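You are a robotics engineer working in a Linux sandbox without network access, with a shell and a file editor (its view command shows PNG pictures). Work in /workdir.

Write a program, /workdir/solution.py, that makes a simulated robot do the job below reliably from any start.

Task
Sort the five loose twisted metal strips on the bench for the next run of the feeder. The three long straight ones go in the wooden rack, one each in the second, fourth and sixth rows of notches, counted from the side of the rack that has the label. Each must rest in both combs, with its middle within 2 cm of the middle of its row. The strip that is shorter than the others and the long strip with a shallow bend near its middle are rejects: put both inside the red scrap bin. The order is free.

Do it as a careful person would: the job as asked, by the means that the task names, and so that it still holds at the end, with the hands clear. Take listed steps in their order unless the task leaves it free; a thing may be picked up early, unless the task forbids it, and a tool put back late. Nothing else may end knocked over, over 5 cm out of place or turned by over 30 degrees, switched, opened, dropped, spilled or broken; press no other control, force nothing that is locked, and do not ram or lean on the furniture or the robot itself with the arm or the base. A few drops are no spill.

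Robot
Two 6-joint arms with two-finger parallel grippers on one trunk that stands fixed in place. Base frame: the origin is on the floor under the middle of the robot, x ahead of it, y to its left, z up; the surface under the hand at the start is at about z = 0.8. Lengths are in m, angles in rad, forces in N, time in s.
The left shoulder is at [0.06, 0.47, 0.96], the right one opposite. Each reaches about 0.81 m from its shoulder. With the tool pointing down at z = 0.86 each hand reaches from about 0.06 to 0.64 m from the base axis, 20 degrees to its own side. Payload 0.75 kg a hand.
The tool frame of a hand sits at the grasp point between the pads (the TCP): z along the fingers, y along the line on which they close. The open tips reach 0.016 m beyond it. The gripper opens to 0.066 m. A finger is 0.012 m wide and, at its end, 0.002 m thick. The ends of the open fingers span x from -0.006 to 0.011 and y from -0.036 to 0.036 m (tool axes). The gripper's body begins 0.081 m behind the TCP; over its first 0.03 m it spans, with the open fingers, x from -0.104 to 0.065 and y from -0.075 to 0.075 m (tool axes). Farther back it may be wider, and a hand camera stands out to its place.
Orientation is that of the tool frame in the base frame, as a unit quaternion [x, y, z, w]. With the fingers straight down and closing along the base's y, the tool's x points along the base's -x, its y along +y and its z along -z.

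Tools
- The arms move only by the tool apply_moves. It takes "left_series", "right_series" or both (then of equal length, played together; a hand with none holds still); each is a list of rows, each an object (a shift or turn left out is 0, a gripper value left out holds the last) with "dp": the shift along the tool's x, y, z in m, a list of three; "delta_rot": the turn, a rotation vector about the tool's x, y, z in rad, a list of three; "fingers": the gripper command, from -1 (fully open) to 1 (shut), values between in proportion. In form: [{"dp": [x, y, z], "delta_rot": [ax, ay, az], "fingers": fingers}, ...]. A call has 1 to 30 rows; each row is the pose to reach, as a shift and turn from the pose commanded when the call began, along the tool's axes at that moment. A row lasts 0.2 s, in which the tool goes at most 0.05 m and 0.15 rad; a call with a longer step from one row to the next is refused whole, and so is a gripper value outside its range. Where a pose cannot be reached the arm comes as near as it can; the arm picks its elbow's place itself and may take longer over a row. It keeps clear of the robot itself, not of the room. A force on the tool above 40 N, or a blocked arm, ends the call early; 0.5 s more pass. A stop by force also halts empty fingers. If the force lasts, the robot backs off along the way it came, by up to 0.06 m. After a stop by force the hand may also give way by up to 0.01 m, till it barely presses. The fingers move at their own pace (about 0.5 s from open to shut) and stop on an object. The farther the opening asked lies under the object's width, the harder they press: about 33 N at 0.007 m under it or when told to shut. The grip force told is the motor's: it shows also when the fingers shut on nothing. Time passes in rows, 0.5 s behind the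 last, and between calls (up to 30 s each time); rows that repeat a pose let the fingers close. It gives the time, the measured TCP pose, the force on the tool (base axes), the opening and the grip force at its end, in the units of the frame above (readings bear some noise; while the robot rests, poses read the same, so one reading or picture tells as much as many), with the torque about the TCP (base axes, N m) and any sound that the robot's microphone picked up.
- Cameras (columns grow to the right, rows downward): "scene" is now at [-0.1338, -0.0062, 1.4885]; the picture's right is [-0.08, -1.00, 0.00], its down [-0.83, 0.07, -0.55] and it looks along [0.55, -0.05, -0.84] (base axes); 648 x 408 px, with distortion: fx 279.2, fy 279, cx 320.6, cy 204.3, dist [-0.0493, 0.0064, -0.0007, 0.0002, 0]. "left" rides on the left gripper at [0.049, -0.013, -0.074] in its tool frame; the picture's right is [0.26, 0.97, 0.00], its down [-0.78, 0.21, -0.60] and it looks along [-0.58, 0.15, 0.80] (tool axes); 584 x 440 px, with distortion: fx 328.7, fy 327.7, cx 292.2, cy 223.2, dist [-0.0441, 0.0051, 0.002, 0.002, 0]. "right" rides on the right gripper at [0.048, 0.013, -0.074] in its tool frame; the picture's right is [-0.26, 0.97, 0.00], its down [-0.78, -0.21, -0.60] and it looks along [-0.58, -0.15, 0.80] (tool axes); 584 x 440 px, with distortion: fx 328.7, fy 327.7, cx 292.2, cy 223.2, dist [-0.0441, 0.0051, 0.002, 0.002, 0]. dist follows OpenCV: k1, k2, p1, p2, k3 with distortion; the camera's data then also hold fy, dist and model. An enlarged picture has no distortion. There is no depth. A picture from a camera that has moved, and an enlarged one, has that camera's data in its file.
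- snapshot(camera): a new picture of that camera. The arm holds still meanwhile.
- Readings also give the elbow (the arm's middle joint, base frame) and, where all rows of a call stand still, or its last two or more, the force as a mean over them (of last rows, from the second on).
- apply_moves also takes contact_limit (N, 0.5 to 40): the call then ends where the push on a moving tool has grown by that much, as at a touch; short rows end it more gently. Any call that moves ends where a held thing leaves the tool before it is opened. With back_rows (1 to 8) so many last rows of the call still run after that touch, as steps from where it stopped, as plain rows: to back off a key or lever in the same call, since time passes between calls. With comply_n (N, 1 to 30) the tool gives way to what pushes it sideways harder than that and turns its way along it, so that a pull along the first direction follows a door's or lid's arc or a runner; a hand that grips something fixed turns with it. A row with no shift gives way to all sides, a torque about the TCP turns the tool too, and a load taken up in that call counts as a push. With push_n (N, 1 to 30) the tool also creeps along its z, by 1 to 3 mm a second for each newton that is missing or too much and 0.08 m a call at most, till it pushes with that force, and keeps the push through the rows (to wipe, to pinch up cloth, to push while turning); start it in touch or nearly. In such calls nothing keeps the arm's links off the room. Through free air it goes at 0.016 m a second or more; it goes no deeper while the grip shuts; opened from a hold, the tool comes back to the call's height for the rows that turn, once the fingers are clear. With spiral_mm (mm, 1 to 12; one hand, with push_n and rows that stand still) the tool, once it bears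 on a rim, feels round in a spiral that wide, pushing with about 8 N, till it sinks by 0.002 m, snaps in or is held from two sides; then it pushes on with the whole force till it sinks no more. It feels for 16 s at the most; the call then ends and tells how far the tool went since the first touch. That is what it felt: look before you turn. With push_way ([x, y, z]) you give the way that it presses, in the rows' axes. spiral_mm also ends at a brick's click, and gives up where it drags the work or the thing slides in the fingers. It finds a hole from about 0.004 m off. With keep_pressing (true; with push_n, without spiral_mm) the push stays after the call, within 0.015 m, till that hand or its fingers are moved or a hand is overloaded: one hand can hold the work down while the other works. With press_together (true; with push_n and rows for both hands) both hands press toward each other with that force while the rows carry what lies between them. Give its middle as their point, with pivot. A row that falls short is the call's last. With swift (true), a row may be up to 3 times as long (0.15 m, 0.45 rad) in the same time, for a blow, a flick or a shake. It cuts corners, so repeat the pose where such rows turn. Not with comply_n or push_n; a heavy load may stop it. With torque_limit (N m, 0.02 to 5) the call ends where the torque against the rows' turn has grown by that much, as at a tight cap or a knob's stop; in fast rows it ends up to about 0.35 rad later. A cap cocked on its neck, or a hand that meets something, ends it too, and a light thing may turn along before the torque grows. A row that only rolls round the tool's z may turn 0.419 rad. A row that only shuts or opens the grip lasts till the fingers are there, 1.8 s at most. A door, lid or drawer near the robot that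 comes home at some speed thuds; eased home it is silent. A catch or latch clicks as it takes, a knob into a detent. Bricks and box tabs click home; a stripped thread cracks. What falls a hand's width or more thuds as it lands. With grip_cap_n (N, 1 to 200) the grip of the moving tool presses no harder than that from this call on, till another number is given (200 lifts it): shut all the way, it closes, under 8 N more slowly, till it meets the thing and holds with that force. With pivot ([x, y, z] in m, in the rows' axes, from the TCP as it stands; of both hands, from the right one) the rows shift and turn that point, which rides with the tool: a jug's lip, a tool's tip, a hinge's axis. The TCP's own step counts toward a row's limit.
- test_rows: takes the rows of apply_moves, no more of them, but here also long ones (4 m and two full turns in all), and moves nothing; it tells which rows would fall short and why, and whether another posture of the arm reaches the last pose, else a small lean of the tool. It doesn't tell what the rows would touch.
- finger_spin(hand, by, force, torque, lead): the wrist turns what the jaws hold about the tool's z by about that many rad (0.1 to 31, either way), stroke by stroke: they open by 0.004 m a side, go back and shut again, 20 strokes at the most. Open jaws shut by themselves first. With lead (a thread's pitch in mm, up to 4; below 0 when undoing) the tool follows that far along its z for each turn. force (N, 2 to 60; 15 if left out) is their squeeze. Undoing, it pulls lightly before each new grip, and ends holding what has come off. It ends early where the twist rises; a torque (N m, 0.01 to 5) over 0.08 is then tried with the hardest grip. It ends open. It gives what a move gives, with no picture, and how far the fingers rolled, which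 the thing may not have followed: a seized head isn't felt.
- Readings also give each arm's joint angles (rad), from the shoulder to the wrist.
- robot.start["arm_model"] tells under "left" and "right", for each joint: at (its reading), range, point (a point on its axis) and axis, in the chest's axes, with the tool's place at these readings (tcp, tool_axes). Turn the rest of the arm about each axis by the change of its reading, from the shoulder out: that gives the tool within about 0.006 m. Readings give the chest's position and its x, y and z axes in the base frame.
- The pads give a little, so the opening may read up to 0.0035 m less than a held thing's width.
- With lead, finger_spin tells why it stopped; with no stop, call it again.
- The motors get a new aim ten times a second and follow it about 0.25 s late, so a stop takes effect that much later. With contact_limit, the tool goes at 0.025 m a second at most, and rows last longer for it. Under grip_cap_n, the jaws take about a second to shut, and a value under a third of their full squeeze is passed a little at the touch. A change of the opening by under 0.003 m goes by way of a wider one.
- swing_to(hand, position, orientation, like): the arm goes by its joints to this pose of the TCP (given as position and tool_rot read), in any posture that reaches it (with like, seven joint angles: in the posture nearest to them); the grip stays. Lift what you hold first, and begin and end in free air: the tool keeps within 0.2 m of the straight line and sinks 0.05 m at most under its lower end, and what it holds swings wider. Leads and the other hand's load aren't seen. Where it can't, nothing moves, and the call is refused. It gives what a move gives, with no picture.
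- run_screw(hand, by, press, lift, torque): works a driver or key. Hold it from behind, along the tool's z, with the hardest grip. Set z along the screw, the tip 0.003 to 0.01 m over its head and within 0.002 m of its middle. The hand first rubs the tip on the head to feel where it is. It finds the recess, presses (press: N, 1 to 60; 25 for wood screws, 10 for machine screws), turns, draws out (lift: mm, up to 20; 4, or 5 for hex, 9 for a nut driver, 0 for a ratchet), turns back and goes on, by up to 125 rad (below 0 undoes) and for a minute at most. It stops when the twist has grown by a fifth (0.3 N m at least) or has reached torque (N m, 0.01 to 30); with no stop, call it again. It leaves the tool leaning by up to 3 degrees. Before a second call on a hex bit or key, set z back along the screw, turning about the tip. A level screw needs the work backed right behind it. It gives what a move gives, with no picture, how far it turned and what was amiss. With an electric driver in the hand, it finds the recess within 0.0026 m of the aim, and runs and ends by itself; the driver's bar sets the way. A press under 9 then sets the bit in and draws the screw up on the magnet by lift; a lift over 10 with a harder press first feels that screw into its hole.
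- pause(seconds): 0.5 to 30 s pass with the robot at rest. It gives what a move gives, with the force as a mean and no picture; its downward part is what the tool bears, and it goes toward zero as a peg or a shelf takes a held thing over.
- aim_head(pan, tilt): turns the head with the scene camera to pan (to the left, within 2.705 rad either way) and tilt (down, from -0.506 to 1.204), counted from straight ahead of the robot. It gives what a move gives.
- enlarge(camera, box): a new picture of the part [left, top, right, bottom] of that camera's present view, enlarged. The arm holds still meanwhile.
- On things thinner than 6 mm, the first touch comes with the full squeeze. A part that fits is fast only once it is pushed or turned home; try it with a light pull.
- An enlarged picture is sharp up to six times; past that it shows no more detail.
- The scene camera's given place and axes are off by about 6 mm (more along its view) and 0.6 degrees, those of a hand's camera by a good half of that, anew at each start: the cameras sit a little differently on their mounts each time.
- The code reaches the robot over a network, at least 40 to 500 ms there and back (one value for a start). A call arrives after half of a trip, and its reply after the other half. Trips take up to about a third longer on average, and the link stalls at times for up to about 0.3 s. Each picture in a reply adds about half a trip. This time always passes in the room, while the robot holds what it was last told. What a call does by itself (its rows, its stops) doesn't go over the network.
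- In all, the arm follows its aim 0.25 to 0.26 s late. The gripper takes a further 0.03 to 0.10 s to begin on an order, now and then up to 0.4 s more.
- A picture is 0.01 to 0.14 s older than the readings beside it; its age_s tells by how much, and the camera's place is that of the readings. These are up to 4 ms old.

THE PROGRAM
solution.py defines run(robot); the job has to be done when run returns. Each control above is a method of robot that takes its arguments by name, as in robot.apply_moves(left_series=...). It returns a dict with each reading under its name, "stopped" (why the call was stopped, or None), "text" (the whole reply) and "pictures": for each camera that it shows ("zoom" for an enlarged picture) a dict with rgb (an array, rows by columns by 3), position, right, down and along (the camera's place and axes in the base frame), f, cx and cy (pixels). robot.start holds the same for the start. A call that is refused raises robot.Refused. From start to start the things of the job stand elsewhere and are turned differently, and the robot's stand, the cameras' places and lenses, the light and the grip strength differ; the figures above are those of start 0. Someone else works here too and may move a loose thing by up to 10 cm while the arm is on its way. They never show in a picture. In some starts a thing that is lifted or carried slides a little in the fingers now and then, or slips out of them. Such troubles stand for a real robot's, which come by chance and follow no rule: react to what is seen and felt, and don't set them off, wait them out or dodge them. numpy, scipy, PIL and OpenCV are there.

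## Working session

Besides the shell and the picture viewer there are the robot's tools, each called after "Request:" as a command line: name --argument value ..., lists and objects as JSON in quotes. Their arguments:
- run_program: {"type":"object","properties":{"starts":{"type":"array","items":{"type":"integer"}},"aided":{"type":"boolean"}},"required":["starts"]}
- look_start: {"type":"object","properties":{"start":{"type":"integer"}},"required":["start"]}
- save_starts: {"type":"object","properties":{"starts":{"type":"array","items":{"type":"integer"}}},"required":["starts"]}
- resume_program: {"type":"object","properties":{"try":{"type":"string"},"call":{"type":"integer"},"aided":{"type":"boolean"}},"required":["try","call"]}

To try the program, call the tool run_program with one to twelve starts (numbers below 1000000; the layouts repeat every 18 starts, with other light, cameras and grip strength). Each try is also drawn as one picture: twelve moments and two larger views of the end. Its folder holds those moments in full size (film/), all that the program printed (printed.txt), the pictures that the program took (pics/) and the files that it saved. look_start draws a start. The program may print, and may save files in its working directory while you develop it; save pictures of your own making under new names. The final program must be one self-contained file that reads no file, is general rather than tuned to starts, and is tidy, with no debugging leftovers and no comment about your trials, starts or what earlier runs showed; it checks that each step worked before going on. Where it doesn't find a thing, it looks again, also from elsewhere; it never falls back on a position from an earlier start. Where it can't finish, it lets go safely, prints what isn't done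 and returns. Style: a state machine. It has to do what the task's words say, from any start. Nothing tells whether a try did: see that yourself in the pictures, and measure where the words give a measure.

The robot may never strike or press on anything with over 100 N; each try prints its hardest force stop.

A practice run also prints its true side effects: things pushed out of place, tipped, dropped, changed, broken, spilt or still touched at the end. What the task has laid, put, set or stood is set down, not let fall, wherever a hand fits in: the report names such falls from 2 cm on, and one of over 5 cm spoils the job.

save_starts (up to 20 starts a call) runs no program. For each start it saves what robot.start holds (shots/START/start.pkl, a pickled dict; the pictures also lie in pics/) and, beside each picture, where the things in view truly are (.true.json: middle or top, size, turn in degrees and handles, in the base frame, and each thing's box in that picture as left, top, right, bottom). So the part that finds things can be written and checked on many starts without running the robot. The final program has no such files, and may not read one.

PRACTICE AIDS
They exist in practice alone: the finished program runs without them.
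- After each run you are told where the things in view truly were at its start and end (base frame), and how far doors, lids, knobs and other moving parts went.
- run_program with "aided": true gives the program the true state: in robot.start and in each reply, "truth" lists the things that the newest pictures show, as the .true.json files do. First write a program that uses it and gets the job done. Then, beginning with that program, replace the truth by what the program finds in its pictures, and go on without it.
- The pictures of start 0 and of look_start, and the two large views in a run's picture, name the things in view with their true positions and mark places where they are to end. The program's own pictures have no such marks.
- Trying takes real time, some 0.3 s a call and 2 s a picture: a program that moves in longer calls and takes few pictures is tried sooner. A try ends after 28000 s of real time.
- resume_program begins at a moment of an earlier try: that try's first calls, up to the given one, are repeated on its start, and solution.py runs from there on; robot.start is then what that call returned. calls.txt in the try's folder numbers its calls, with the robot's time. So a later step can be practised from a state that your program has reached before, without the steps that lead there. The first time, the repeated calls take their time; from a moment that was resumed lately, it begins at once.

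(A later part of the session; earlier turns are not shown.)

```bash
cd /workdir && ls && ls src dev runs && wc -l src/*.py && cat src/a_geometry.py src/b_vision.py
```

```text
dev
pics
runs
shots
solution.py
src
start0
dev:
base.py
c1.py
cal0.pkl
cal7.pkl
ex1.py
ex2.py
ex3.py
ex4.py
ex5.py
g1.py
g10.py
g2.py
g3.py
g4.py
g5.py
g6.py
g7.py
g8.py
g9.py
lib.py
mont.py
p1.py
p2.py
rec.py
s1.py
s2.py
show.py
t1.py
t2.py
t3.py
v1.py
vis0.py

runs:
002_start0
003_start1
003_start3
003_start7
004_start0
004_start7
005_start0
006_start1
006_start17
007_start1
007_start17
007_start9

src:
a_geometry.py
b_vision.py
c_models.py
d_strips.py
e_arm.py
f_calibration.py
g_planner.py
h_cell.py
  115 src/a_geometry.py
  204 src/b_vision.py
  206 src/c_models.py
  167 src/d_strips.py
  210 src/e_arm.py
   94 src/f_calibration.py
  196 src/g_planner.py
   89 src/h_cell.py
 1281 total
"""Sort five twisted strips: three straight ones into the rack, two rejects into the bin.

The arms and cameras are first calibrated against the rack and the bin. A state
machine then surveys the bench, picks a strip, lays it down and checks the result,
until a survey shows that all is in place.
"""
import itertools
from functools import cached_property

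import cv2
import numpy as np
from scipy.ndimage import map_coordinates
from scipy.spatial.transform import Rotation

BENCH_Z = 0.8
WORK_X, WORK_Y = (0.14, 0.76), (-0.66, 0.50)
HAND_LIMIT_X = 0.62

STRIP_RADIUS, HALF_TWIST, TAB = 0.009, 0.040, 0.015
LONG, SHORT = 0.32, 0.26
TWIST = -np.pi / HALF_TWIST

BOARD_HALF, BOARD_TOP = (0.095, 0.150), 0.008
COMB_Y, COMB_HALF, NOTCH_FLOOR, TOOTH_TOP = 0.100, 0.020, 0.024, 0.033
TOOTH_HALF, NOTCH_PITCH = 0.005, 0.030
LABEL_X, LABEL_HALF = -0.075, (0.0125, 0.050)
ROWS = (6, 4, 2)

BIN_HALF, BIN_TOP, BIN_WALL = (0.080, 0.190), 0.125, 0.003
BIN_CORNER, BIN_FOOT = 0.010, 0.006

TIP_Z, PAD_X, FULL_OPENING = 0.016, 0.004, 0.066
UPPER_ARM, FOREARM, WRIST_LENGTH, FOREARM_RADIUS = 0.306, 0.300, 0.200, 0.040
X, Y, Z = np.eye(3)


# ---------------------------------------------------------------- geometry

def rot(vector):
    return cv2.Rodrigues(np.asarray(vector, float))[0]


def rotvec(matrix):
    return Rotation.from_matrix(matrix).as_rotvec()


def unit(vector):
    return vector / (np.linalg.norm(vector, axis=-1, keepdims=True) + 1e-12)


def ramp(value, low, high):
    return np.clip((value - low) / (high - low), 0, 1)


def frame(origin=(0, 0, 0), axes=np.eye(3)):
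    pose = np.eye(4)
    pose[:3, :3], pose[:3, 3] = axes, origin
    return pose


def frames(x=0, y=0, z=0, yaw=0, roll=0, pitch=0):
    """Many poses at once: shifted, then turned about their z, their x and their y."""
    values = np.column_stack(np.broadcast_arrays(x, y, z, yaw, roll, pitch))
    poses = np.tile(np.eye(4), (len(values), 1, 1))
    poses[:, :3, 3], poses[:, :3, :3] = values[:, :3], Rotation.from_euler("ZXY", values[:, 3:]).as_matrix()
    return poses


def square(axes):
    """The rotation nearest to three rounded axes (columns)."""
    left, _, right = np.linalg.svd(axes)
    return left @ right


def invert(pose):
    return frame(-pose[:3, :3].T @ pose[:3, 3], pose[:3, :3].T)


def carry(pose, points):
    """Points given in a pose's axes, in its parent's; for many poses, one set of points to each."""
    origin = pose[:3, 3] if pose.ndim == 2 else pose[:, None, :3, 3]
    return np.asarray(points) @ np.swapaxes(pose[..., :3, :3], -1, -2) + origin


def nudge(pose, change):
    """Shift a pose, and turn it about its own origin, in its parent's axes."""
    return frame(pose[:3, 3] + change[:3], rot(change[3:6]) @ pose[:3, :3])


def shifted(pose, shift):
    return frame(pose[:3, 3] + shift, pose[:3, :3])


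def gap(start, end):
    """The nudge that takes start to end."""
    return np.r_[end[:3, 3] - start[:3, 3], rotvec(end[:3, :3] @ start[:3, :3].T)]


def standing(place):
    """The pose of a thing that stands on the bench at (x, y, yaw)."""
    return frame((place[0], place[1], BENCH_Z), rot(Z * place[2]))


def grid(*axes):
    return np.stack(np.meshgrid(*axes, indexing="ij"), -1)


def corners(half, middle=(0, 0, 0)):
    return np.array(list(itertools.product((-1, 1), repeat=3))) * half + middle


def jacobian(function, at, step=1e-5):
    base = function(at)
    return base, np.stack([(function(at + step * e) - base) / step for e in np.eye(len(at))], -1)


# ---------------------------------------------------------------- pictures

def blur(image, sigma):
    return cv2.GaussianBlur(np.float32(image), (0, 0), sigma)


def disc(size):
    return cv2.getStructuringElement(cv2.MORPH_ELLIPSE, (size, size))


def grow(mask, size):
    return cv2.dilate(np.uint8(mask), disc(size)) > 0


def solid(mask, size):
    """The parts of a mask that are at least size pixels wide."""
    return cv2.morphologyEx(np.uint8(mask), cv2.MORPH_OPEN, disc(size)) > 0


def sample(image, pixels):
    return map_coordinates(np.float32(image), [pixels[..., 1], pixels[..., 0]], order=1, mode="nearest")


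CH, EC = 2.0, 0.04


class View:
    """A picture with its lens, its camera's pose and its colour channels."""

    def __init__(self, picture, pose, bench_tint=(0.0, 0.0)):
        self.rgb = np.float32(picture["rgb"])
        self.height, self.width = self.rgb.shape[:2]
        self.focal = np.array([picture["f"], picture.get("fy", picture["f"])])
        self.centre = np.array([picture["cx"], picture["cy"]])
        self.dist = picture.get("dist", np.zeros(5))
        self.pose = pose
        self.bench_tint = np.float32(bench_tint)
        self.covered = np.zeros((self.height, self.width), bool)
        self.fields = {}

    def pixels(self, points, pose=None):
        local = carry(invert(self.pose if pose is None else pose), points)
        flat = np.clip(local[..., :2] / np.maximum(local[..., 2:], 1e-3), -2, 2)
        x, y = flat[..., 0], flat[..., 1]
        k1, k2, p1, p2, k3 = self.dist
        r2 = x * x + y * y
        radial = 1 + r2 * (k1 + r2 * (k2 + r2 * k3))
        bent = [x * radial + 2 * p1 * x * y + p2 * (r2 + 2 * x * x),
                y * radial + p1 * (r2 + 2 * y * y) + 2 * p2 * x * y]
        return np.stack(bent, -1) * self.focal + self.centre

    def shows(self, pixels, margin=3):
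        return np.all((pixels > margin) & (pixels < np.array([self.width, self.height]) - 1 - margin), -1)

    def cover(self, points, margin):
        """Mark the outline of a convex body as hiding what lies behind it."""
        if carry(invert(self.pose), points)[:, 2].min() < 0.002:
            return
        mask = np.zeros(self.covered.shape, np.uint8)
        cv2.fillConvexPoly(mask, cv2.convexHull(np.int32(self.pixels(points))), 1)
        self.covered |= grow(mask, 2 * margin + 1)

    def sees(self, pixels):
        index = np.clip(pixels, 0, (self.width - 1, self.height - 1)).astype(int)
        return self.shows(pixels) & ~self.covered[index[..., 1], index[..., 0]]

    @cached_property
    def edges(self):
        """Colour edges as vectors: of a strength from 0 to 1, at twice the angle of their direction."""
        logs = np.log(blur(self.rgb, 0.7) + 30)
        grey = logs.mean(2, keepdims=True)
        down, right = np.gradient(np.dstack([grey, CH * (logs - grey)]), axis=(0, 1))
        size = np.sqrt((down ** 2 + right ** 2).sum(2))
        twice = np.dstack([(down ** 2 - right ** 2).sum(2), -2 * (down * right).sum(2)])
        return twice * (~self.covered / ((size + 1e-6) * (size + EC)))[..., None]

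    def agreement(self, pixels, directions, sigma=0.7):
        """How well the edges, blurred by about sigma, run in given directions at some pixels: -1 to 1."""
        level = round(2 * np.log2(max(sigma, 0.7)))
        if level not in self.fields:
            self.fields[level] = blur(self.edges, 2 ** (level / 2))
        found = cv2.remap(self.fields[level], np.float32(pixels), None, cv2.INTER_LINEAR)
        x, y = directions[..., 0], directions[..., 1]
        return (found[..., 0] * (x * x - y * y) + found[..., 1] * 2 * x * y) / (x * x + y * y + 1e-12)

    @cached_property
    def light(self):
        return blur(self.rgb @ np.float32([0.45, 0.35, 0.2]), 0.7)

    @cached_property
    def tint(self):
        """Log red/green and blue/green, counted from those of the bench."""
        logs = np.log(blur(self.rgb, 0.8) + 8)
        return logs[..., [0, 2]] - logs[..., [1]] - self.bench_tint

    @cached_property
    def red(self):
        return self.tint[..., 0] > 0.55

    @cached_property
    def wood(self):
        return (self.tint[..., 1] < -0.13) & (self.tint[..., 0] > 0.05) & ~self.red

    @cached_property
    def metal(self):
        """From 0 to 1: how near the colour is to the neutral grey of the strips."""
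        warm, blue = self.tint[..., 0], self.tint[..., 1]
        return ramp(warm, 0.015, 0.095) * ramp(blue, -0.18, -0.06) * ramp(warm, 0.9, 0.45)

    @cached_property
    def dark(self):
        """Large dark, colourless areas: the robot and its stand."""
        return solid((self.rgb.max(2) < 0.36 * np.percentile(self.light, 90)) & ~self.red, 9)


# ---------------------------------------------------------------- fitting outlines

def edge(start, end, outward, step=0.005):
    """Samples of a straight edge: on it, a little along it and a little outside it."""
    start, end = np.array(start, float), np.array(end, float)
    count = max(2, round(np.linalg.norm(end - start) / step))
    points = start + np.outer((np.arange(count) + 0.5) / count, end - start)
    return np.stack([points, points + 1e-3 * unit(end - start), points + 1e-3 * unit(np.array(outward, float))])


def rectangle(middle, half):
    x, y = X * half[0], Y * half[1]
    return np.hstack([edge(middle + out - side, middle + out + side, out)
                      for out, side in ((x, y), (-x, y), (y, x), (-y, x))])


class Outline:
    """Edge samples of a model in one picture, whose image is brighter inside the model.

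    project(x) gives the samples' pixels for the model parameters x.
    """

    def __init__(self, view, image, blocked, project):
        self.view, self.project = view, project
        self.image, self.blocked = np.float32(image), np.float32(blocked | view.covered)

    def linearise(self, x):
        (on, along, out), slopes = jacobian(self.project, x)
        normal = unit((along - on)[:, ::-1] * [1, -1])
        normal *= np.sign(((out - on) * normal).sum(1))[:, None]
        return on, normal, slopes[0]

    def scores(self, x, changes):
        """How well the outline lies on blurred edges, for many changes of x."""
        on, normal, slopes = (part[::2] for part in self.linearise(x))
        spread = np.median(np.abs(np.einsum("nij,hj->hni", slopes, changes[:50])))
        soft = blur(self.image, float(np.clip(spread / 5, 1.2, 3.0)))
        field = np.dstack(np.gradient(soft)[::-1])
        field *= ((1 - self.blocked) / (np.linalg.norm(field, axis=2) + 0.04))[..., None]
        field = np.pad(field[1:-1, 1:-1], ((1, 1), (1, 1), (0, 0)))
        at = np.rint(on + np.einsum("nij,hj->hni", slopes, changes, optimize=True)).astype(int)
        at = np.clip(at, 0, [self.view.width - 1, self.view.height - 1])
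        return -(field[at[..., 1], at[..., 0]] * normal).sum((1, 2))

    def match(self, x, reach):
        """Per sample: the way to the nearest strong edge, its weight, whether it is in sight, slopes."""
        on, normal, slopes = self.linearise(x)
        steps = np.arange(-reach - 1.5, reach + 1.51, 0.5)
        line = on[:, None] + steps[:, None] * normal[:, None]
        profile = sample(self.image, line)
        drop = (profile[:, :-4] - profile[:, 4:]) * (sample(self.blocked, line)[:, 2:-2] < 0.01)
        before, here, after = drop[:, :-2], drop[:, 1:-1], drop[:, 2:]
        steps = steps[3:-3]
        peaks = np.where((here >= before) & (here > after) & (here > 0.1), here, 0)
        best = np.arange(len(on)), np.argmax(np.sqrt(peaks) * np.exp(-0.5 * (steps / reach) ** 2), 1)
        before, here, after = before[best], here[best], after[best]
        offset = steps[best[1]] + 0.25 * (before - after) / np.minimum(before - 2 * here + after, -1e-6)
        in_sight = self.view.shows(on) & (sample(self.blocked, on) < 0.01)
        weight = np.minimum(peaks[best] / 0.3, 1) * in_sight
        return np.where(weight > 0, offset, 0), weight, in_sight, np.einsum("ni,nij->nj", normal, slopes)


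class Fit:
    """The model parameters, zero beforehand with the given covariance, that best explain some outlines."""

    def __init__(self, outlines, covariance, guesses=3000, tries=4, slack=0.8):
        self.outlines, self.prior, self.slack = outlines, np.linalg.inv(covariance), slack
        size = len(covariance)
        changes = np.random.default_rng(0).normal(size=(guesses, size)) @ np.linalg.cholesky(covariance).T
        scores = sum(outline.scores(np.zeros(size), changes) for outline in outlines)
        starts = [np.zeros(size), *changes[np.argsort(-scores)[:tries]]]
        best = max((self.refine(x, (8, 6, 4, 3)) for x in starts), key=lambda result: result[1])
        self.x, self.support, self.in_sight, self.information = self.refine(best[0], (3, 3, 2, 2))
        self.share = self.support / max(self.in_sight, 1)

    def refine(self, x, reaches):
        for reach in reaches:
            offset, weight, in_sight, slopes = (
                np.concatenate(part) for part in zip(*(outline.match(x, reach) for outline in self.outlines)))
            step = np.zeros(len(x))
            for _ in range(4):
                miss = offset - slopes @ step
                trust = weight / (1 + (miss / max(self.slack, reach / 4)) ** 2)
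                information = slopes.T @ (slopes * trust[:, None])
                step = np.linalg.solve(information + self.prior, slopes.T @ (trust * offset) - self.prior @ x)
            x = x + step
        return x, trust.sum(), in_sight.sum(), information
```

```bash
cd /workdir && cat src/c_models.py src/d_strips.py
```

```text
# ---------------------------------------------------------------- rack, bin and gripper

def hidden(points, eye, boxes):
    """Which points have one of the boxes, given as (middle, half size), between them and the eye."""
    ray = (eye - points)[:, None]
    ray = np.where(np.abs(ray) < 1e-9, 1e-9, ray)
    near = (boxes[:, 0] - boxes[:, 1] - points[:, None]) / ray
    far = (boxes[:, 0] + boxes[:, 1] - points[:, None]) / ray
    enter, leave = np.minimum(near, far).max(2), np.maximum(near, far).min(2)
    return ((leave > enter) & (leave > 0.005)).any(1)


def plate(half, height):
    """Close-set points on a level rectangle."""
    return grid(*(np.linspace(-h, h, round(h / 0.0006)) for h in half), [height]).reshape(-1, 3)


class Fixture:
    """A thing of known shape that stands on the bench at place = (x, y, yaw)."""

    def __init__(self, place):
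        self.place = np.array(place, float)

    @property
    def pose(self):
        return standing(self.place)

    @property
    def corners(self):
        return carry(self.pose, self.CORNERS)

    def local(self, points):
        return carry(invert(self.pose), points)

    def heading(self, strip):
        """The yaw, in its own axes, at which a strip lies along it after the least turn."""
        return np.copysign(np.pi / 2, strip.pose[:3, 0] @ self.pose[:3, 1])

    def outline(self, view):
        """The outline as a function of a nudge to the camera."""
        edges = carry(self.pose, self.edges(self.local(view.pose[:3, 3])))
        edges = edges[:, view.shows(view.pixels(edges[0]), -60)]
        return Outline(view, *self.contrast(view), lambda x: view.pixels(edges, nudge(view.pose, x)))


class Rack(Fixture):
    """Rows run along its y; they are counted from the label, which is at its -x side."""

    TEETH = [np.array([NOTCH_PITCH * k, y, TOOTH_TOP]) for y in (-COMB_Y, COMB_Y) for k in range(-3, 4)]
    BOXES = np.array(
        [((0, y, NOTCH_FLOOR / 2), (BOARD_HALF[0], COMB_HALF, NOTCH_FLOOR / 2)) for y in (-COMB_Y, COMB_Y)]
        + [(top * [1, 1, 0.5], (TOOTH_HALF, COMB_HALF, TOOTH_TOP / 2)) for top in TEETH])
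    EDGES = np.hstack([rectangle(Z * BOARD_TOP, BOARD_HALF), rectangle(X * LABEL_X + Z * BOARD_TOP, LABEL_HALF)]
                      + [rectangle(top, (TOOTH_HALF, COMB_HALF)) for top in TEETH])
    CORNERS = corners((*BOARD_HALF, TOOTH_TOP / 2), Z * TOOTH_TOP / 2)

    def edges(self, eye):
        return self.EDGES[:, ~hidden(self.EDGES[0], eye, self.BOXES)]

    @staticmethod
    def contrast(view):
        return view.light / 60, grow(view.dark | view.red, 7) | ~grow(view.wood, 9)

    def tops(self):
        points = plate(BOARD_HALF, BOARD_TOP)
        points[np.abs(np.abs(points[:, 1]) - COMB_Y) < COMB_HALF, 2] = TOOTH_TOP
        return carry(self.pose, points)

    @staticmethod
    def seat(row):
        """The middle of a strip that rests in a row, in the rack's axes."""
        return np.array([(row - 3.5) * NOTCH_PITCH, 0, NOTCH_FLOOR + STRIP_RADIUS])

    @classmethod
    def find(cls, view):
        """The wooden patch of the board's size, turned so that its label has the print."""
        points = bench_grid(BENCH_Z + 0.015, 0.004)
        pixels = view.pixels(points)
        mask = np.uint8((sample(view.wood, pixels) > 0.5) & view.shows(pixels))
        mask = solid(cv2.morphologyEx(mask, cv2.MORPH_CLOSE, disc(5)), 9)
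        count, labels = cv2.connectedComponents(np.uint8(mask))
        for label in range(1, count):
            middle, sides, degrees = cv2.minAreaRect(np.float32(points[labels == label][:, :2]))
            if np.all(np.abs(np.sort(sides) - 2 * np.array(BOARD_HALF)) < 0.06):
                yaw = np.radians(degrees) + (np.pi / 2 if sides[0] > sides[1] else 0)
                return cls((*middle, yaw))
        return None

    def print_share(self, view, side):
        """How much of the place for a label, at this side of the board, is printed on."""
        patch = grid(np.linspace(-0.005, 0.005, 9), np.linspace(-0.04, 0.04, 70), [BOARD_TOP])
        light = sample(view.light, view.pixels(carry(self.pose, patch - X * side * LABEL_X)))
        return np.abs(np.diff(light, axis=1)).mean()


class Bin(Fixture):
    """An open box, long along its y."""

    CORNERS = corners((*BIN_HALF, BIN_TOP / 2), Z * BIN_TOP / 2)

    @staticmethod
    def edges(eye):
        """The silhouette: the rims of far walls, the feet of near walls and the corners between them."""
        half = np.array([*BIN_HALF, 0])
        walls = [(X, Y), (Y, -X), (-X, -Y), (-Y, X)]
        facing = [(eye - out * half) @ out > 0 for out, _ in walls]
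        parts = []
        for k, (out, side) in enumerate(walls):
            span = side * (half - 1.5 * BIN_CORNER)
            if facing[k]:
                foot = out * (half - BIN_FOOT) + Z * BIN_FOOT
                normal = unit(np.cross(side, eye - foot))
                normal *= np.sign(normal @ (out - Z))
                middle = foot + BIN_FOOT * normal
            else:
                normal, middle = out + Z * 0.1, out * half + Z * BIN_TOP
                normal = unit(np.cross(side, eye - middle))
                normal *= np.sign(normal @ (out + Z))
            parts.append(edge(middle - span, middle + span, normal, 0.006))
            if facing[k] != facing[(k + 1) % 4]:
                axis = (out + side) * (half - BIN_CORNER)
                normal = unit(np.cross(Z, eye - axis))
                normal *= np.sign(normal @ (out + side))
                line = axis + BIN_CORNER * normal
                parts.append(edge(line + Z * 0.015, line + Z * (BIN_TOP - 0.008), normal, 0.006))
        return np.hstack(parts)

    @staticmethod
    def contrast(view):
        excess = blur(view.rgb[..., 0] - view.rgb[..., 1], 0.7)
        return np.clip(excess / 60, -1, 1.6), grow(view.dark | solid(view.wood, 5), 7)

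    def tops(self):
        points = plate(BIN_HALF, BIN_WALL)
        points[np.any(np.abs(points[:, :2]) > np.array(BIN_HALF) - BIN_WALL, axis=1), 2] = BIN_TOP
        return carry(self.pose, points)

    @classmethod
    def find(cls, view):
        """The place whose silhouette best covers the largest red patch."""
        count, labels, stats, _ = cv2.connectedComponentsWithStats(np.uint8(solid(view.red, 5)))
        if count < 2:
            return None
        patch = labels == 1 + np.argmax(stats[1:, cv2.CC_STAT_AREA])
        target = np.float32(cv2.convexHull(cv2.findNonZero(np.uint8(patch))))
        points = bench_grid(BENCH_Z + BIN_TOP / 2, 0.01)
        under = points[sample(patch, view.pixels(points)) > 0.5]
        if not len(under):
            return None

        def overlap(place):
            hull = cv2.convexHull(np.float32(view.pixels(carry(standing(place), cls.CORNERS))))
            common = cv2.intersectConvexConvex(hull, target)[0]
            return common / (cv2.contourArea(hull) + cv2.contourArea(target) - common)

        place = max((np.r_[under.mean(0)[:2], yaw] for yaw in np.arange(-1.6, 1.6, 0.1)), key=overlap)
        for step in (0.016, 0.008, 0.004, 0.002):
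            place = max(place + grid(*[np.arange(-2, 3)] * 3).reshape(-1, 3) * step * [1, 1, 4], key=overlap)
        return cls(place) if overlap(place) > 0.75 else None


def bench_grid(height, step, xs=WORK_X, ys=WORK_Y):
    return grid(np.arange(*xs, step), np.arange(*ys, step), [height])[:, :, 0]


def finger_point(side, opening, depth, front, outer):
    """A point on one of a finger's four long edges, depth behind its tip, in the tool's axes."""
    x = 0.0099 + 0.187 * depth if front else -0.0002 - 0.349 * depth
    y = opening / 2 + (0.479 if outer else 0.088) * depth
    return np.array([x, side * y, TIP_Z - depth])


def fingertip_edges(opening):
    """The fingertips' silhouette as the hand's camera sees it."""
    parts = []
    for side in (-1, 1):
        def at(depth, front, outer):
            return finger_point(side, opening, depth, front, outer)
        parts += [edge(at(0, True, False) - X * 0.001, at(0, False, False) + X * 0.001, (0, -side, 1), 0.001),
                  edge(at(0.002, False, False), at(0.03, False, False), (-1, -side, 0), 0.002),
                  edge(at(0.002, True, True), at(0.025, True, True), (1, 0.3 * side, 1), 0.0015)]
    return np.hstack(parts)


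def finger_points(side, opening):
    """Points that span a finger, in the tool's axes."""
    points = np.array([finger_point(side, opening, depth, front, outer) + Y * side * 0.002 * outer
                       for depth in (0, 0.005, 0.01, 0.02, 0.03, 0.045, 0.06, 0.075, 0.09)
                       for front in (False, True) for outer in (False, True)])
    return np.clip(points, (-0.03, -opening / 2 - 0.03, -1), (0.03, opening / 2 + 0.03, 1))


def box_edges(low, high, step):
    axes = [np.linspace(a, b, int(np.ceil((b - a) / step)) + 1) for a, b in zip(low, high)]
    points = grid(*axes).reshape(-1, 3)
    return points[(np.isclose(points, low) | np.isclose(points, high)).sum(1) >= 2]


# The gripper's body in the tool's axes: rail, rail's middle, bracket, camera and wrist.
BODY_PARTS = [box_edges((-0.024, -0.075, -0.106), (0.024, 0.075, -0.081), 0.008),
              box_edges((-0.036, -0.035, -0.106), (0.036, 0.035, -0.081), 0.015),
              box_edges((-0.112, -0.023, -0.136), (-0.036, 0.023, -0.090), 0.010),
              box_edges((0.040, -0.025, -0.097), (0.066, 0.025, -0.068), 0.010),
              box_edges((-0.032, -0.032, -0.200), (0.032, 0.032, -0.106), 0.011)]
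BODY = np.vstack(BODY_PARTS)

# ---------------------------------------------------------------- strips

class Strip:
    """A twisted tape along the x of its pose, with a flat tab at one end and maybe a kink toward its y."""

    def __init__(self, pose, length=LONG, kink=0.0, phase=0.0, tab=1):
        self.pose, self.length, self.kink, self.phase, self.tab = pose, length, kink, phase, tab

    @property
    def middle(self):
        return self.pose[:3, 3]

    @cached_property
    def level(self):
        """Its pose, rolled so that its y is level."""
        return lying(*carry(self.pose, [-X, X]))

    @property
    def level_phase(self):
        """The angle of the tape's width at its middle, counted from level."""
        return np.arctan2(*(self.across(0.0) @ self.level[:3, :3])[:0:-1])

    def slant(self, s):
        """By how much the kink turns the tape aside at a station, seen from above."""
        return -np.clip(s / 0.01, -1, 1) * self.kink / (self.length / 2) * (self.pose[:3, 1] @ self.level[:3, 1])

    @cached_property
    def corners(self):
        return carry(self.pose, corners((self.length / 2, *[STRIP_RADIUS + abs(self.kink) / 2] * 2)))

    @property
    def kind(self):
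        return "short" if self.length == SHORT else "bent" if abs(self.kink) > 0.005 else "straight"

    def at(self, pose):
        return Strip(pose, self.length, self.kink, self.phase, self.tab)

    def changed(self, x):
        """x: shift along its y and z, turn about its y and z, change of phase and of kink."""
        pose = self.pose @ frame((0, x[0], x[1]), rot((0, x[2], x[3])))
        return Strip(pose, self.length, self.kink + x[5], self.phase + x[4], self.tab)

    def slid(self, way, length, tab):
        """The same twist, with the ends elsewhere."""
        pose = self.pose @ frame(X * way)
        return Strip(pose, length, self.kink, self.phase + TWIST * way, tab)

    def stations(self, step=0.008, spare=0.0):
        half = self.length / 2 - spare
        return np.linspace(-half, half, round(2 * half / step) + 1)

    def axis(self, s=None):
        s = self.stations() if s is None else np.asarray(s, float)
        aside = self.kink * (0.5 - np.abs(s) / (self.length / 2))
        return carry(self.pose, s[..., None] * X + aside[..., None] * Y)

    def across(self, s):
        """The direction of the tape's width."""
        twisted = self.tab * np.minimum(self.tab * np.asarray(s), self.length / 2 - TAB)
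        angle = (self.phase + TWIST * twisted)[..., None]
        return (np.cos(angle) * Y + np.sin(angle) * Z) @ self.pose[:3, :3].T

    def rims(self, s):
        """Points on both edges of the tape."""
        return self.axis(s) + np.multiply.outer((-STRIP_RADIUS, STRIP_RADIUS), self.across(s))

    def tops(self):
        angle = np.linspace(0, np.pi, 24)[:, None]
        arch = STRIP_RADIUS * (np.cos(angle) * self.level[:3, 1] + np.sin(angle) * Z)
        return (self.axis(self.stations(0.0012))[:, None] + arch).reshape(-1, 3)

    def traced(self, view, s):
        """The rims in a picture: their pixels, and how many pixels they go on in a millimetre."""
        pixels = view.pixels(self.rims(np.r_[s, s + 0.001])).reshape(2, 2, -1, 2)
        return np.stack([pixels[:, 0], pixels[:, 1] - pixels[:, 0]]).reshape(2, -1, 2)

    def support(self, views):
        """How well its outline lies on edges in the pictures, and how much of it is in sight."""
        ends = self.rims(np.array([-0.5, 0.5]) * self.length)
        across = np.linspace(*ends, 11)[1:-1].reshape(-1, 3)
        step = np.tile(unit(ends[1] - ends[0]), (9, 1)) * 0.001
        agreement = weight = 0
        for view in views:
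            tips = view.pixels(across), view.pixels(across + step) - view.pixels(across)
            pixels, directions = np.hstack([self.traced(view, self.stations(0.002, 0.001)), tips])
            weights = view.sees(pixels) * np.linalg.norm(directions, axis=1) ** 0.5
            agreement += view.agreement(pixels[None], directions)[0] @ weights
            weight += weights.sum()
        return agreement, weight

    def match(self, views):
        """Above 0.3 or so where the pictures show this tape; near 0 for plain ground and for straight edges."""
        (agreement, weight), (chance, _) = self.support(views), self.changed([0, 0, 0, 0, np.pi / 2, 0]).support(views)
        return (agreement - max(chance, 0)) / (weight + 20)

    def fitted(self, views, spread, count=300):
        """This strip moved onto its rims in the pictures. spread: the likely size of each part of changed()."""
        random, spread, s = np.random.default_rng(0), np.array(spread), self.stations(0.003)
        best, doubt = np.zeros(6), np.eye(6)
        for number in (5 * count, *[count] * 9):
            changes = random.normal(size=(number, 6)) @ np.linalg.cholesky(doubt).T
            scores = -PR * ((best + changes) ** 2).sum(1)
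            for view in views:
                here, slopes = jacobian(lambda x: self.changed(x * spread).traced(view, s), best, 0.02)
                seen = view.sees(here[0])
                if seen.sum() > 5:
                    scale = np.linalg.norm(here[1, seen], axis=1)
                    moves = np.moveaxis(np.float32(slopes[:, seen]) @ np.float32(changes.T), -1, 1)
                    sigma = min(0.4 * moves[0, :20].std(), 3 * np.median(scale) + 1)
                    scores += view.agreement(*(np.float32(here[:, None, seen]) + moves), sigma) @ scale ** 0.5
            leaders = changes[np.argsort(-scores)[:count // 12]]
            best, doubt = best + leaders.mean(0), 1.1 * np.cov(leaders.T) + 0.1 * doubt
        return self.changed(best * spread)

    def with_ends(self, views, lengths, reach):
        """This strip slid along itself, and given one of the lengths, to where its outline shows."""
        levels = [0.5 * agreement / (weight + 1e-9) for agreement, weight in (self.support([view]) for view in views)]

        def evidence(strip):
            return sum(np.dot(strip.support([view]), (1, -level)) for view, level in zip(views, levels))

        return max((self.slid(way, length, tab) for way in np.arange(-reach, reach + 1e-6, 0.002)
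                    for length in lengths for tab in (-1, 1)), key=evidence)


PR = 0.5


def lying(start, end):
    """The pose whose x runs from start to end, with its y level."""
    along = unit(end - start)
    aside = unit(np.cross(Z, along))
    return frame((start + end) / 2, np.column_stack([along, aside, np.cross(along, aside)]))


def bead_chains(views, points, allowed):
    """Rows of evenly spaced metal blobs, as a twisted tape shows them, on a level grid of points."""
    step = np.linalg.norm(points[1, 0] - points[0, 0])
    metal, count = np.zeros(points.shape[:2]), np.zeros(points.shape[:2])
    for view in views:
        pixels = view.pixels(points)
        seen = view.shows(pixels) & (sample(view.covered, pixels) < 0.5) & allowed
        metal += sample(view.metal, pixels) * seen
        count += seen
    metal /= np.maximum(count, 1)
    blobs = blur(metal, 0.005 / step) - blur(metal, 0.011 / step)
    tops = (blobs >= cv2.dilate(blobs, disc(round(0.022 / step) | 1))) & (blobs > 0.1)
    beads, strength = points[tops], blobs[tops]

    def extended(chain):
        while True:
            stride = (beads[chain[-1]] - beads[chain[max(-3, -len(chain))]]) / min(2, len(chain) - 1)
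            miss = np.linalg.norm(beads - beads[chain[-1]] - stride, axis=1)
            if miss.min() > 0.010 or miss.argmin() in chain or len(chain) == 8:
                return chain
            chain = chain + [miss.argmin()]

    apart = np.linalg.norm(beads[:, None] - beads, axis=2) / HALF_TWIST
    chains = [extended(extended([a, b])[::-1]) for a, b in np.argwhere(np.triu((apart > 0.8) & (apart < 1.35)))]
    found, used = [], set()
    for chain in sorted(chains, key=lambda chain: -strength[chain].sum()):
        if len(chain) >= 4 and len(used & set(chain)) <= 1:
            found.append(beads[chain])
            used.update(chain)
    return found
```

```bash
cd /workdir && cat src/e_arm.py src/f_calibration.py
```

```text
# ---------------------------------------------------------------- arms

class Setback(Exception):
    """A step did not work."""


class Arm:
    """One arm: its true kinematics, and moves that make up for the friction in its joints.

    errors holds the joints' zero errors (6), a nudge to the arm's foot (6) and a
    nudge to the camera on its mount (6).
    """

    ERROR_SPREAD = np.r_[[0.03] * 3, [0.06] * 3, 0.008, 0.008, 0.004, [0.003] * 3, [0.005] * 3, [0.006] * 3]
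    LAG = np.radians([[-0.15, -1.8, -0.5, -0.2, -0.3, -0.25], [0.15, 0.4, 0.5, 0.2, 0.3, 0.25]])

    def __init__(self, robot, hand):
        self.robot, self.hand = robot, hand
        model = robot.start["arm_model"][hand]
        chest = np.array(robot.start["chest position"])
        self.used = np.linalg.norm(model["axis"], axis=1) > 0.5
        self.home = np.array(model["at"])[self.used]
        self.limits = np.array(model["range"])[self.used]
        self.pivots = np.array(model["point"])[self.used] + chest
        self.axes = unit(np.array(model["axis"])[self.used])
        self.shoulder = self.pivots[1]
        self.home_tool = frame(model["tcp"] + chest, square(np.array(model["tool_axes"]).T))
        self.mount = invert(self.home_tool) @ camera_pose(robot.start["pictures"][hand])
        self.errors = np.zeros(18)
        self.lag = self.LAG.copy()
        self.heading = np.zeros(6, int)
        self.command = None
        self.read(robot.start)

    def read(self, reply):
        self.reply = reply
        self.q = np.array(reply[self.hand + "_joint angles"])[self.used]
        self.opening = reply[self.hand + "_gripper_width"]

    def chain(self, q):
        """By the arm's model alone: the tool's pose and the joints' axes and pivots."""
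        turn, shift, axes, pivots = np.eye(3), np.zeros(3), [], []
        for axis, pivot, angle in zip(self.axes, self.pivots, q - self.home):
            axes.append(turn @ axis)
            pivots.append(turn @ pivot + shift)
            turn = turn @ rot(axis * angle)
            shift = pivots[-1] - turn @ pivot
        return frame(shift, turn) @ self.home_tool, np.array(axes), np.array(pivots)

    def foot(self, errors):
        return nudge(frame(self.shoulder), errors[6:12]) @ frame(-self.shoulder)

    def tool(self, q=None, errors=None):
        errors = self.errors if errors is None else errors
        return self.foot(errors) @ self.chain((self.q if q is None else q) + errors[:6])[0]

    def camera(self, q=None, errors=None):
        errors = self.errors if errors is None else errors
        return self.tool(q, errors) @ nudge(self.mount, errors[12:])

    def hulls(self, own_camera):
        """Convex sets of points that together cover the arm in a picture."""
        fingers = [finger_points(side, self.opening) for side in (-1, 1)]
        if own_camera:
            return [carry(self.tool(), np.vstack([points[:28], points[:28] + (-0.04, 0.1 * side, 0)]))
                    for side, points in zip((-1, 1), fingers)]
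        joints = carry(self.foot(self.errors), self.chain(self.q + self.errors[:6])[2][[1, 2, 4]])
        links = [corners(FOREARM_RADIUS, joint) for joint in joints]
        return ([carry(self.tool(), part) for part in fingers + BODY_PARTS]
                + [np.vstack(pair) for pair in itertools.pairwise(links)])

    def solve(self, pose, seed=None):
        """The motor angles, near the seed, that truly put the tool at a pose; None if there are none."""
        goal = invert(self.foot(self.errors)) @ pose
        q = (self.q if seed is None else seed).copy()
        weights = np.array([1, 1, 1, 0.2, 0.2, 0.2])
        for _ in range(30):
            tool, axes, pivots = self.chain(q + self.errors[:6])
            miss = gap(tool, goal) * weights
            if np.linalg.norm(miss) < 2e-5:
                return q
            slopes = np.vstack([np.cross(axes, tool[:3, 3] - pivots).T, axes.T]) * weights[:, None]
            step = slopes.T @ np.linalg.solve(slopes @ slopes.T + 1e-5 * np.eye(6), miss)
            q = np.clip(q + step / max(1, np.abs(step).max() / 0.5), self.limits[:, 0] + 0.04, self.limits[:, 1] - 0.04)
        return None

    def stretch(self, pose):
        """How far the wrist is from the shoulder with the tool at a pose."""
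        return np.linalg.norm(carry(pose, -Z * WRIST_LENGTH) - self.shoulder)

    def posture(self, pose):
        """The motor angles for a pose with the elbow up, the wrist bent down and room to spare; else None."""
        if not 0.14 < self.stretch(pose) < 0.595:
            return None
        turn = np.arctan2(*(carry(pose, -Z * WRIST_LENGTH) - self.shoulder)[1::-1])
        seed = np.array([turn * self.axes[0, 2], 0.5, 1.2, 0, 1.3, 0])
        tool, axes, _ = self.chain(seed)
        across = pose[:3, 0] - axes[5] * (pose[:3, 0] @ axes[5])
        seed[5] = np.clip(np.arctan2(np.cross(tool[:3, 0], across) @ axes[5], tool[:3, 0] @ across), -2.9, 2.9)
        q = self.solve(pose, seed)
        spare = q is not None and np.all((q > self.limits[:, 0] + 0.1) & (q < self.limits[:, 1] - 0.1))
        return q if spare and q[4] > 0.3 and abs(q[3]) < 1.4 else None

    def straight(self, start, pose):
        """Motor angles along the straight way from the angles start to a pose; None if there is none."""
        begin = self.tool(start)
        change = gap(begin, pose)
        count = int(max(np.linalg.norm(change[:3]) / 0.02, np.linalg.norm(change[3:]) / 0.12)) + 1
        path = [start]
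        for k in range(1, count + 1):
            q = self.solve(nudge(begin, change * k / count), path[-1])
                return None
            path.append(q)
        return path

    def drive(self, q):
        """The pose to command so that the joints, going the way they go, come to rest at q."""
        return self.chain(q + self.lag[self.heading, range(6)] * self.load(q))[0]

    def load(self, q):
        """The shoulder's friction grows with the reach."""
        reach = np.linalg.norm((self.chain(q)[2][4] - self.shoulder)[:2])
        return np.array([1, (0.17 + reach) / 0.6, 1, 1, 1, 1])

    def anchor(self):
        """Command a known pose, since rows count from the last command."""
        self.heading = np.array([1, 0, 1, 1, 1, 1])
        pose = self.drive(self.q)
        self.read(self.robot.swing_to(hand=self.hand, position=pose[:3, 3].tolist(),
                                      orientation=Rotation.from_matrix(pose[:3, :3]).as_quat().tolist(),
                                      like=self.reply[self.hand + "_joint angles"]))
        self.command = pose

    def back_off(self):
        """After a stop: rise a little from wherever the last command is."""
        self.command = self.chain(self.q)[0]
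        self.play([shifted(self.command, Z * 0.015), shifted(self.command, Z * 0.03)])
        self.command = None

    def play(self, poses, **grip):
        """Command a series of poses, one to a row, with rows put in where a step is too long."""
        series = [self.command]
        for pose in poses:
            begin = series[-1]
            change = gap(begin, pose)
            count = int(max(np.linalg.norm(change[:3]) / 0.045, np.linalg.norm(change[3:]) / 0.14)) + 1
            series += [nudge(begin, change * k / count) for k in range(1, count + 1)]
        for first in range(1, len(series), 22):
            part = series[first:first + 22]
            local = [invert(self.command) @ pose for pose in part]
            rows = [{"dp": pose[:3, 3].tolist(), "delta_rot": rotvec(pose[:3, :3]).tolist(), **grip} for pose in local]
            self.read(self.robot.apply_moves(**{self.hand + "_series": rows}))
            self.command = frame(part[-1][:3, 3], square(part[-1][:3, :3]))
            if self.reply["stopped"]:
                self.command = None
                raise Setback(f"the {self.hand} arm stopped: {self.reply['stopped']}")

    def follow(self, path, speed=0.03, learn=True):
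        """Go along a path of motor angles, at up to speed metres a row, easing in and out."""
        if self.command is None:
            self.anchor()
        path = np.array(path)
        steps = np.array([gap(a, b) for a, b in itertools.pairwise(self.tool(q) for q in path)])
        lengths = np.maximum(np.linalg.norm(steps[:, :3], axis=1), 0.25 * np.linalg.norm(steps[:, 3:], axis=1))
        gone = np.r_[0, np.cumsum(lengths + 1e-9)]
        marks = [gone[-1]]
        while marks[0] > 0:
            room = min(marks[0], gone[-1] - marks[0])
            marks.insert(0, max(0, marks[0] - min(speed, 0.003 + 0.9 * room)))
        stops = np.column_stack([np.interp(marks, gone, angles) for angles in path.T])
        poses, turned_at, driven = [], stops[0], np.zeros(6, bool)
        for q in stops[1:]:
            moving = np.abs(q - turned_at) > 0.001
            self.heading = np.where(moving, q > turned_at, self.heading)
            turned_at, driven = np.where(moving, q, turned_at), driven | moving
            poses.append(self.drive(q))
        self.play(poses + poses[-1:])
        if learn:
            short = np.clip((path[-1] - self.q) / self.load(self.q), -0.01, 0.01) * driven
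            self.lag[self.heading, range(6)] += 0.8 * short
            self.lag = np.clip(self.lag, self.LAG - 0.02, self.LAG + 0.02)

    def move(self, pose, speed=0.012, learn=True):
        path = self.straight(self.q, pose)
        if path is None:
            raise Setback(f"the {self.hand} arm cannot reach a pose")
        self.follow(path, speed, learn)

    def miss(self, pose):
        """How far the tool, or a point a hand's length from it, is from where a pose has it."""
        change = gap(self.tool(), pose)
        return np.linalg.norm(change[:3]) + 0.1 * np.linalg.norm(change[3:])

    def settle(self, pose, tolerance=0.0015):
        for _ in range(6):
            if self.miss(pose) < tolerance:
                return
            self.move(pose)

    def grip(self, opening):
        if self.command is None:
            self.anchor()
        self.play([self.command] * 4, fingers=float(np.clip(1 - 2 * opening / FULL_OPENING, -1, 1)))


def camera_pose(picture):
    return frame(picture["position"], square(np.column_stack([picture["right"], picture["down"], picture["along"]])))


# ---------------------------------------------------------------- calibration

class Head:
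    """The scene camera, with a nudge to its stated pose as its errors."""

    ERROR_SPREAD = np.r_[[0.008] * 3, [0.011] * 3]
    hand = "scene"

    def __init__(self, picture):
        self.stated, self.errors, self.q = camera_pose(picture), np.zeros(6), None

    def camera(self, q=None, errors=None):
        return nudge(self.stated, self.errors if errors is None else errors)


class Calibration:
    """Solves together for the errors of the arms and cameras and for the places of rack and bin.

    Each observation is a function of some of these unknowns that should be zero,
    with the information that weighs it.
    """

    READING_NOISE = np.diag(np.r_[[0.0005] * 3, [0.0015] * 3] ** 2)

    def __init__(self):
        self.blocks, self.observations = {}, []
        self.values, self.first, self.spread = np.zeros(0), np.zeros(0), np.zeros(0)
        self.covariance = np.zeros((0, 0))

    def add(self, thing):
        values, spread = ((thing.place, (0.02, 0.02, 0.07)) if isinstance(thing, Fixture)
                          else (thing.errors, thing.ERROR_SPREAD))
        self.blocks[thing] = np.arange(len(values)) + len(self.values)
        self.values, self.first = np.r_[self.values, values], np.r_[self.first, values]
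        self.spread = np.r_[self.spread, spread]
        self.covariance = np.pad(self.covariance, (0, len(values)))
        self.covariance[self.blocks[thing], self.blocks[thing]] = np.square(spread)

    def relation(self, viewer, fixture, seen_from):
        """The unknowns involved, and by how much they put the camera off seen_from, a pose in the fixture's axes."""
        q, axes = viewer.q, fixture.pose

        def miss(values):
            return gap(axes @ seen_from, axes @ invert(standing(values[-3:])) @ viewer.camera(q, values[:-3]))

        return np.r_[self.blocks[viewer], self.blocks[fixture]], miss

    def look(self, viewer, view, fixture):
        """Fit a fixture in a picture, as far from its expected place as the present doubts allow."""
        index, miss = self.relation(viewer, fixture, invert(fixture.pose) @ view.pose)
        slopes = jacobian(miss, self.values[index])[1]
        doubt = slopes @ self.covariance[np.ix_(index, index)] @ slopes.T + 4 * self.READING_NOISE
        outline = fixture.outline(view)
        return Fit([outline], doubt, guesses=5000) if outline.project(np.zeros(6)).shape[1] > 30 else None

    def learn(self, viewer, view, fixture, fit):
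        """Take in where a fit saw a fixture."""
        information = fit.information / 4
        if viewer.q is not None:
            information = information @ np.linalg.inv(np.eye(6) + self.READING_NOISE @ information)
        seen_from = invert(fixture.pose) @ nudge(view.pose, fit.x)
        self.observations.append((*self.relation(viewer, fixture, seen_from), information))
        self.solve()
        view.pose = viewer.camera()

    def learn_mount(self, arm, fit):
        """Take in where a fit of the fingertips has the camera on its mount."""
        information = fit.information / 4
        information = information @ np.linalg.inv(np.eye(6) + self.READING_NOISE @ information)
        self.observations.append((self.blocks[arm][12:], lambda values: values - fit.x, information))
        self.solve()

    def solve(self):
        for _ in range(3):
            normal = np.diag(self.spread ** -2.0)
            pull = normal @ (self.first - self.values)
            for index, miss, information in self.observations:
                off, slopes = jacobian(miss, self.values[index])
                fresh = miss is self.observations[-1][1]
                trust = information / (1 if fresh else 1 + off @ information @ off / 30)
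                normal[np.ix_(index, index)] += slopes.T @ trust @ slopes
                pull[index] -= slopes.T @ trust @ off
            self.covariance = np.linalg.inv(normal)
            step = self.covariance @ pull
            self.values = self.values + step
            if np.abs(step).max() < 0.002:
                break
        for thing, index in self.blocks.items():
            if isinstance(thing, Fixture):
                thing.place = self.values[index]
            else:
                thing.errors = self.values[index]
```

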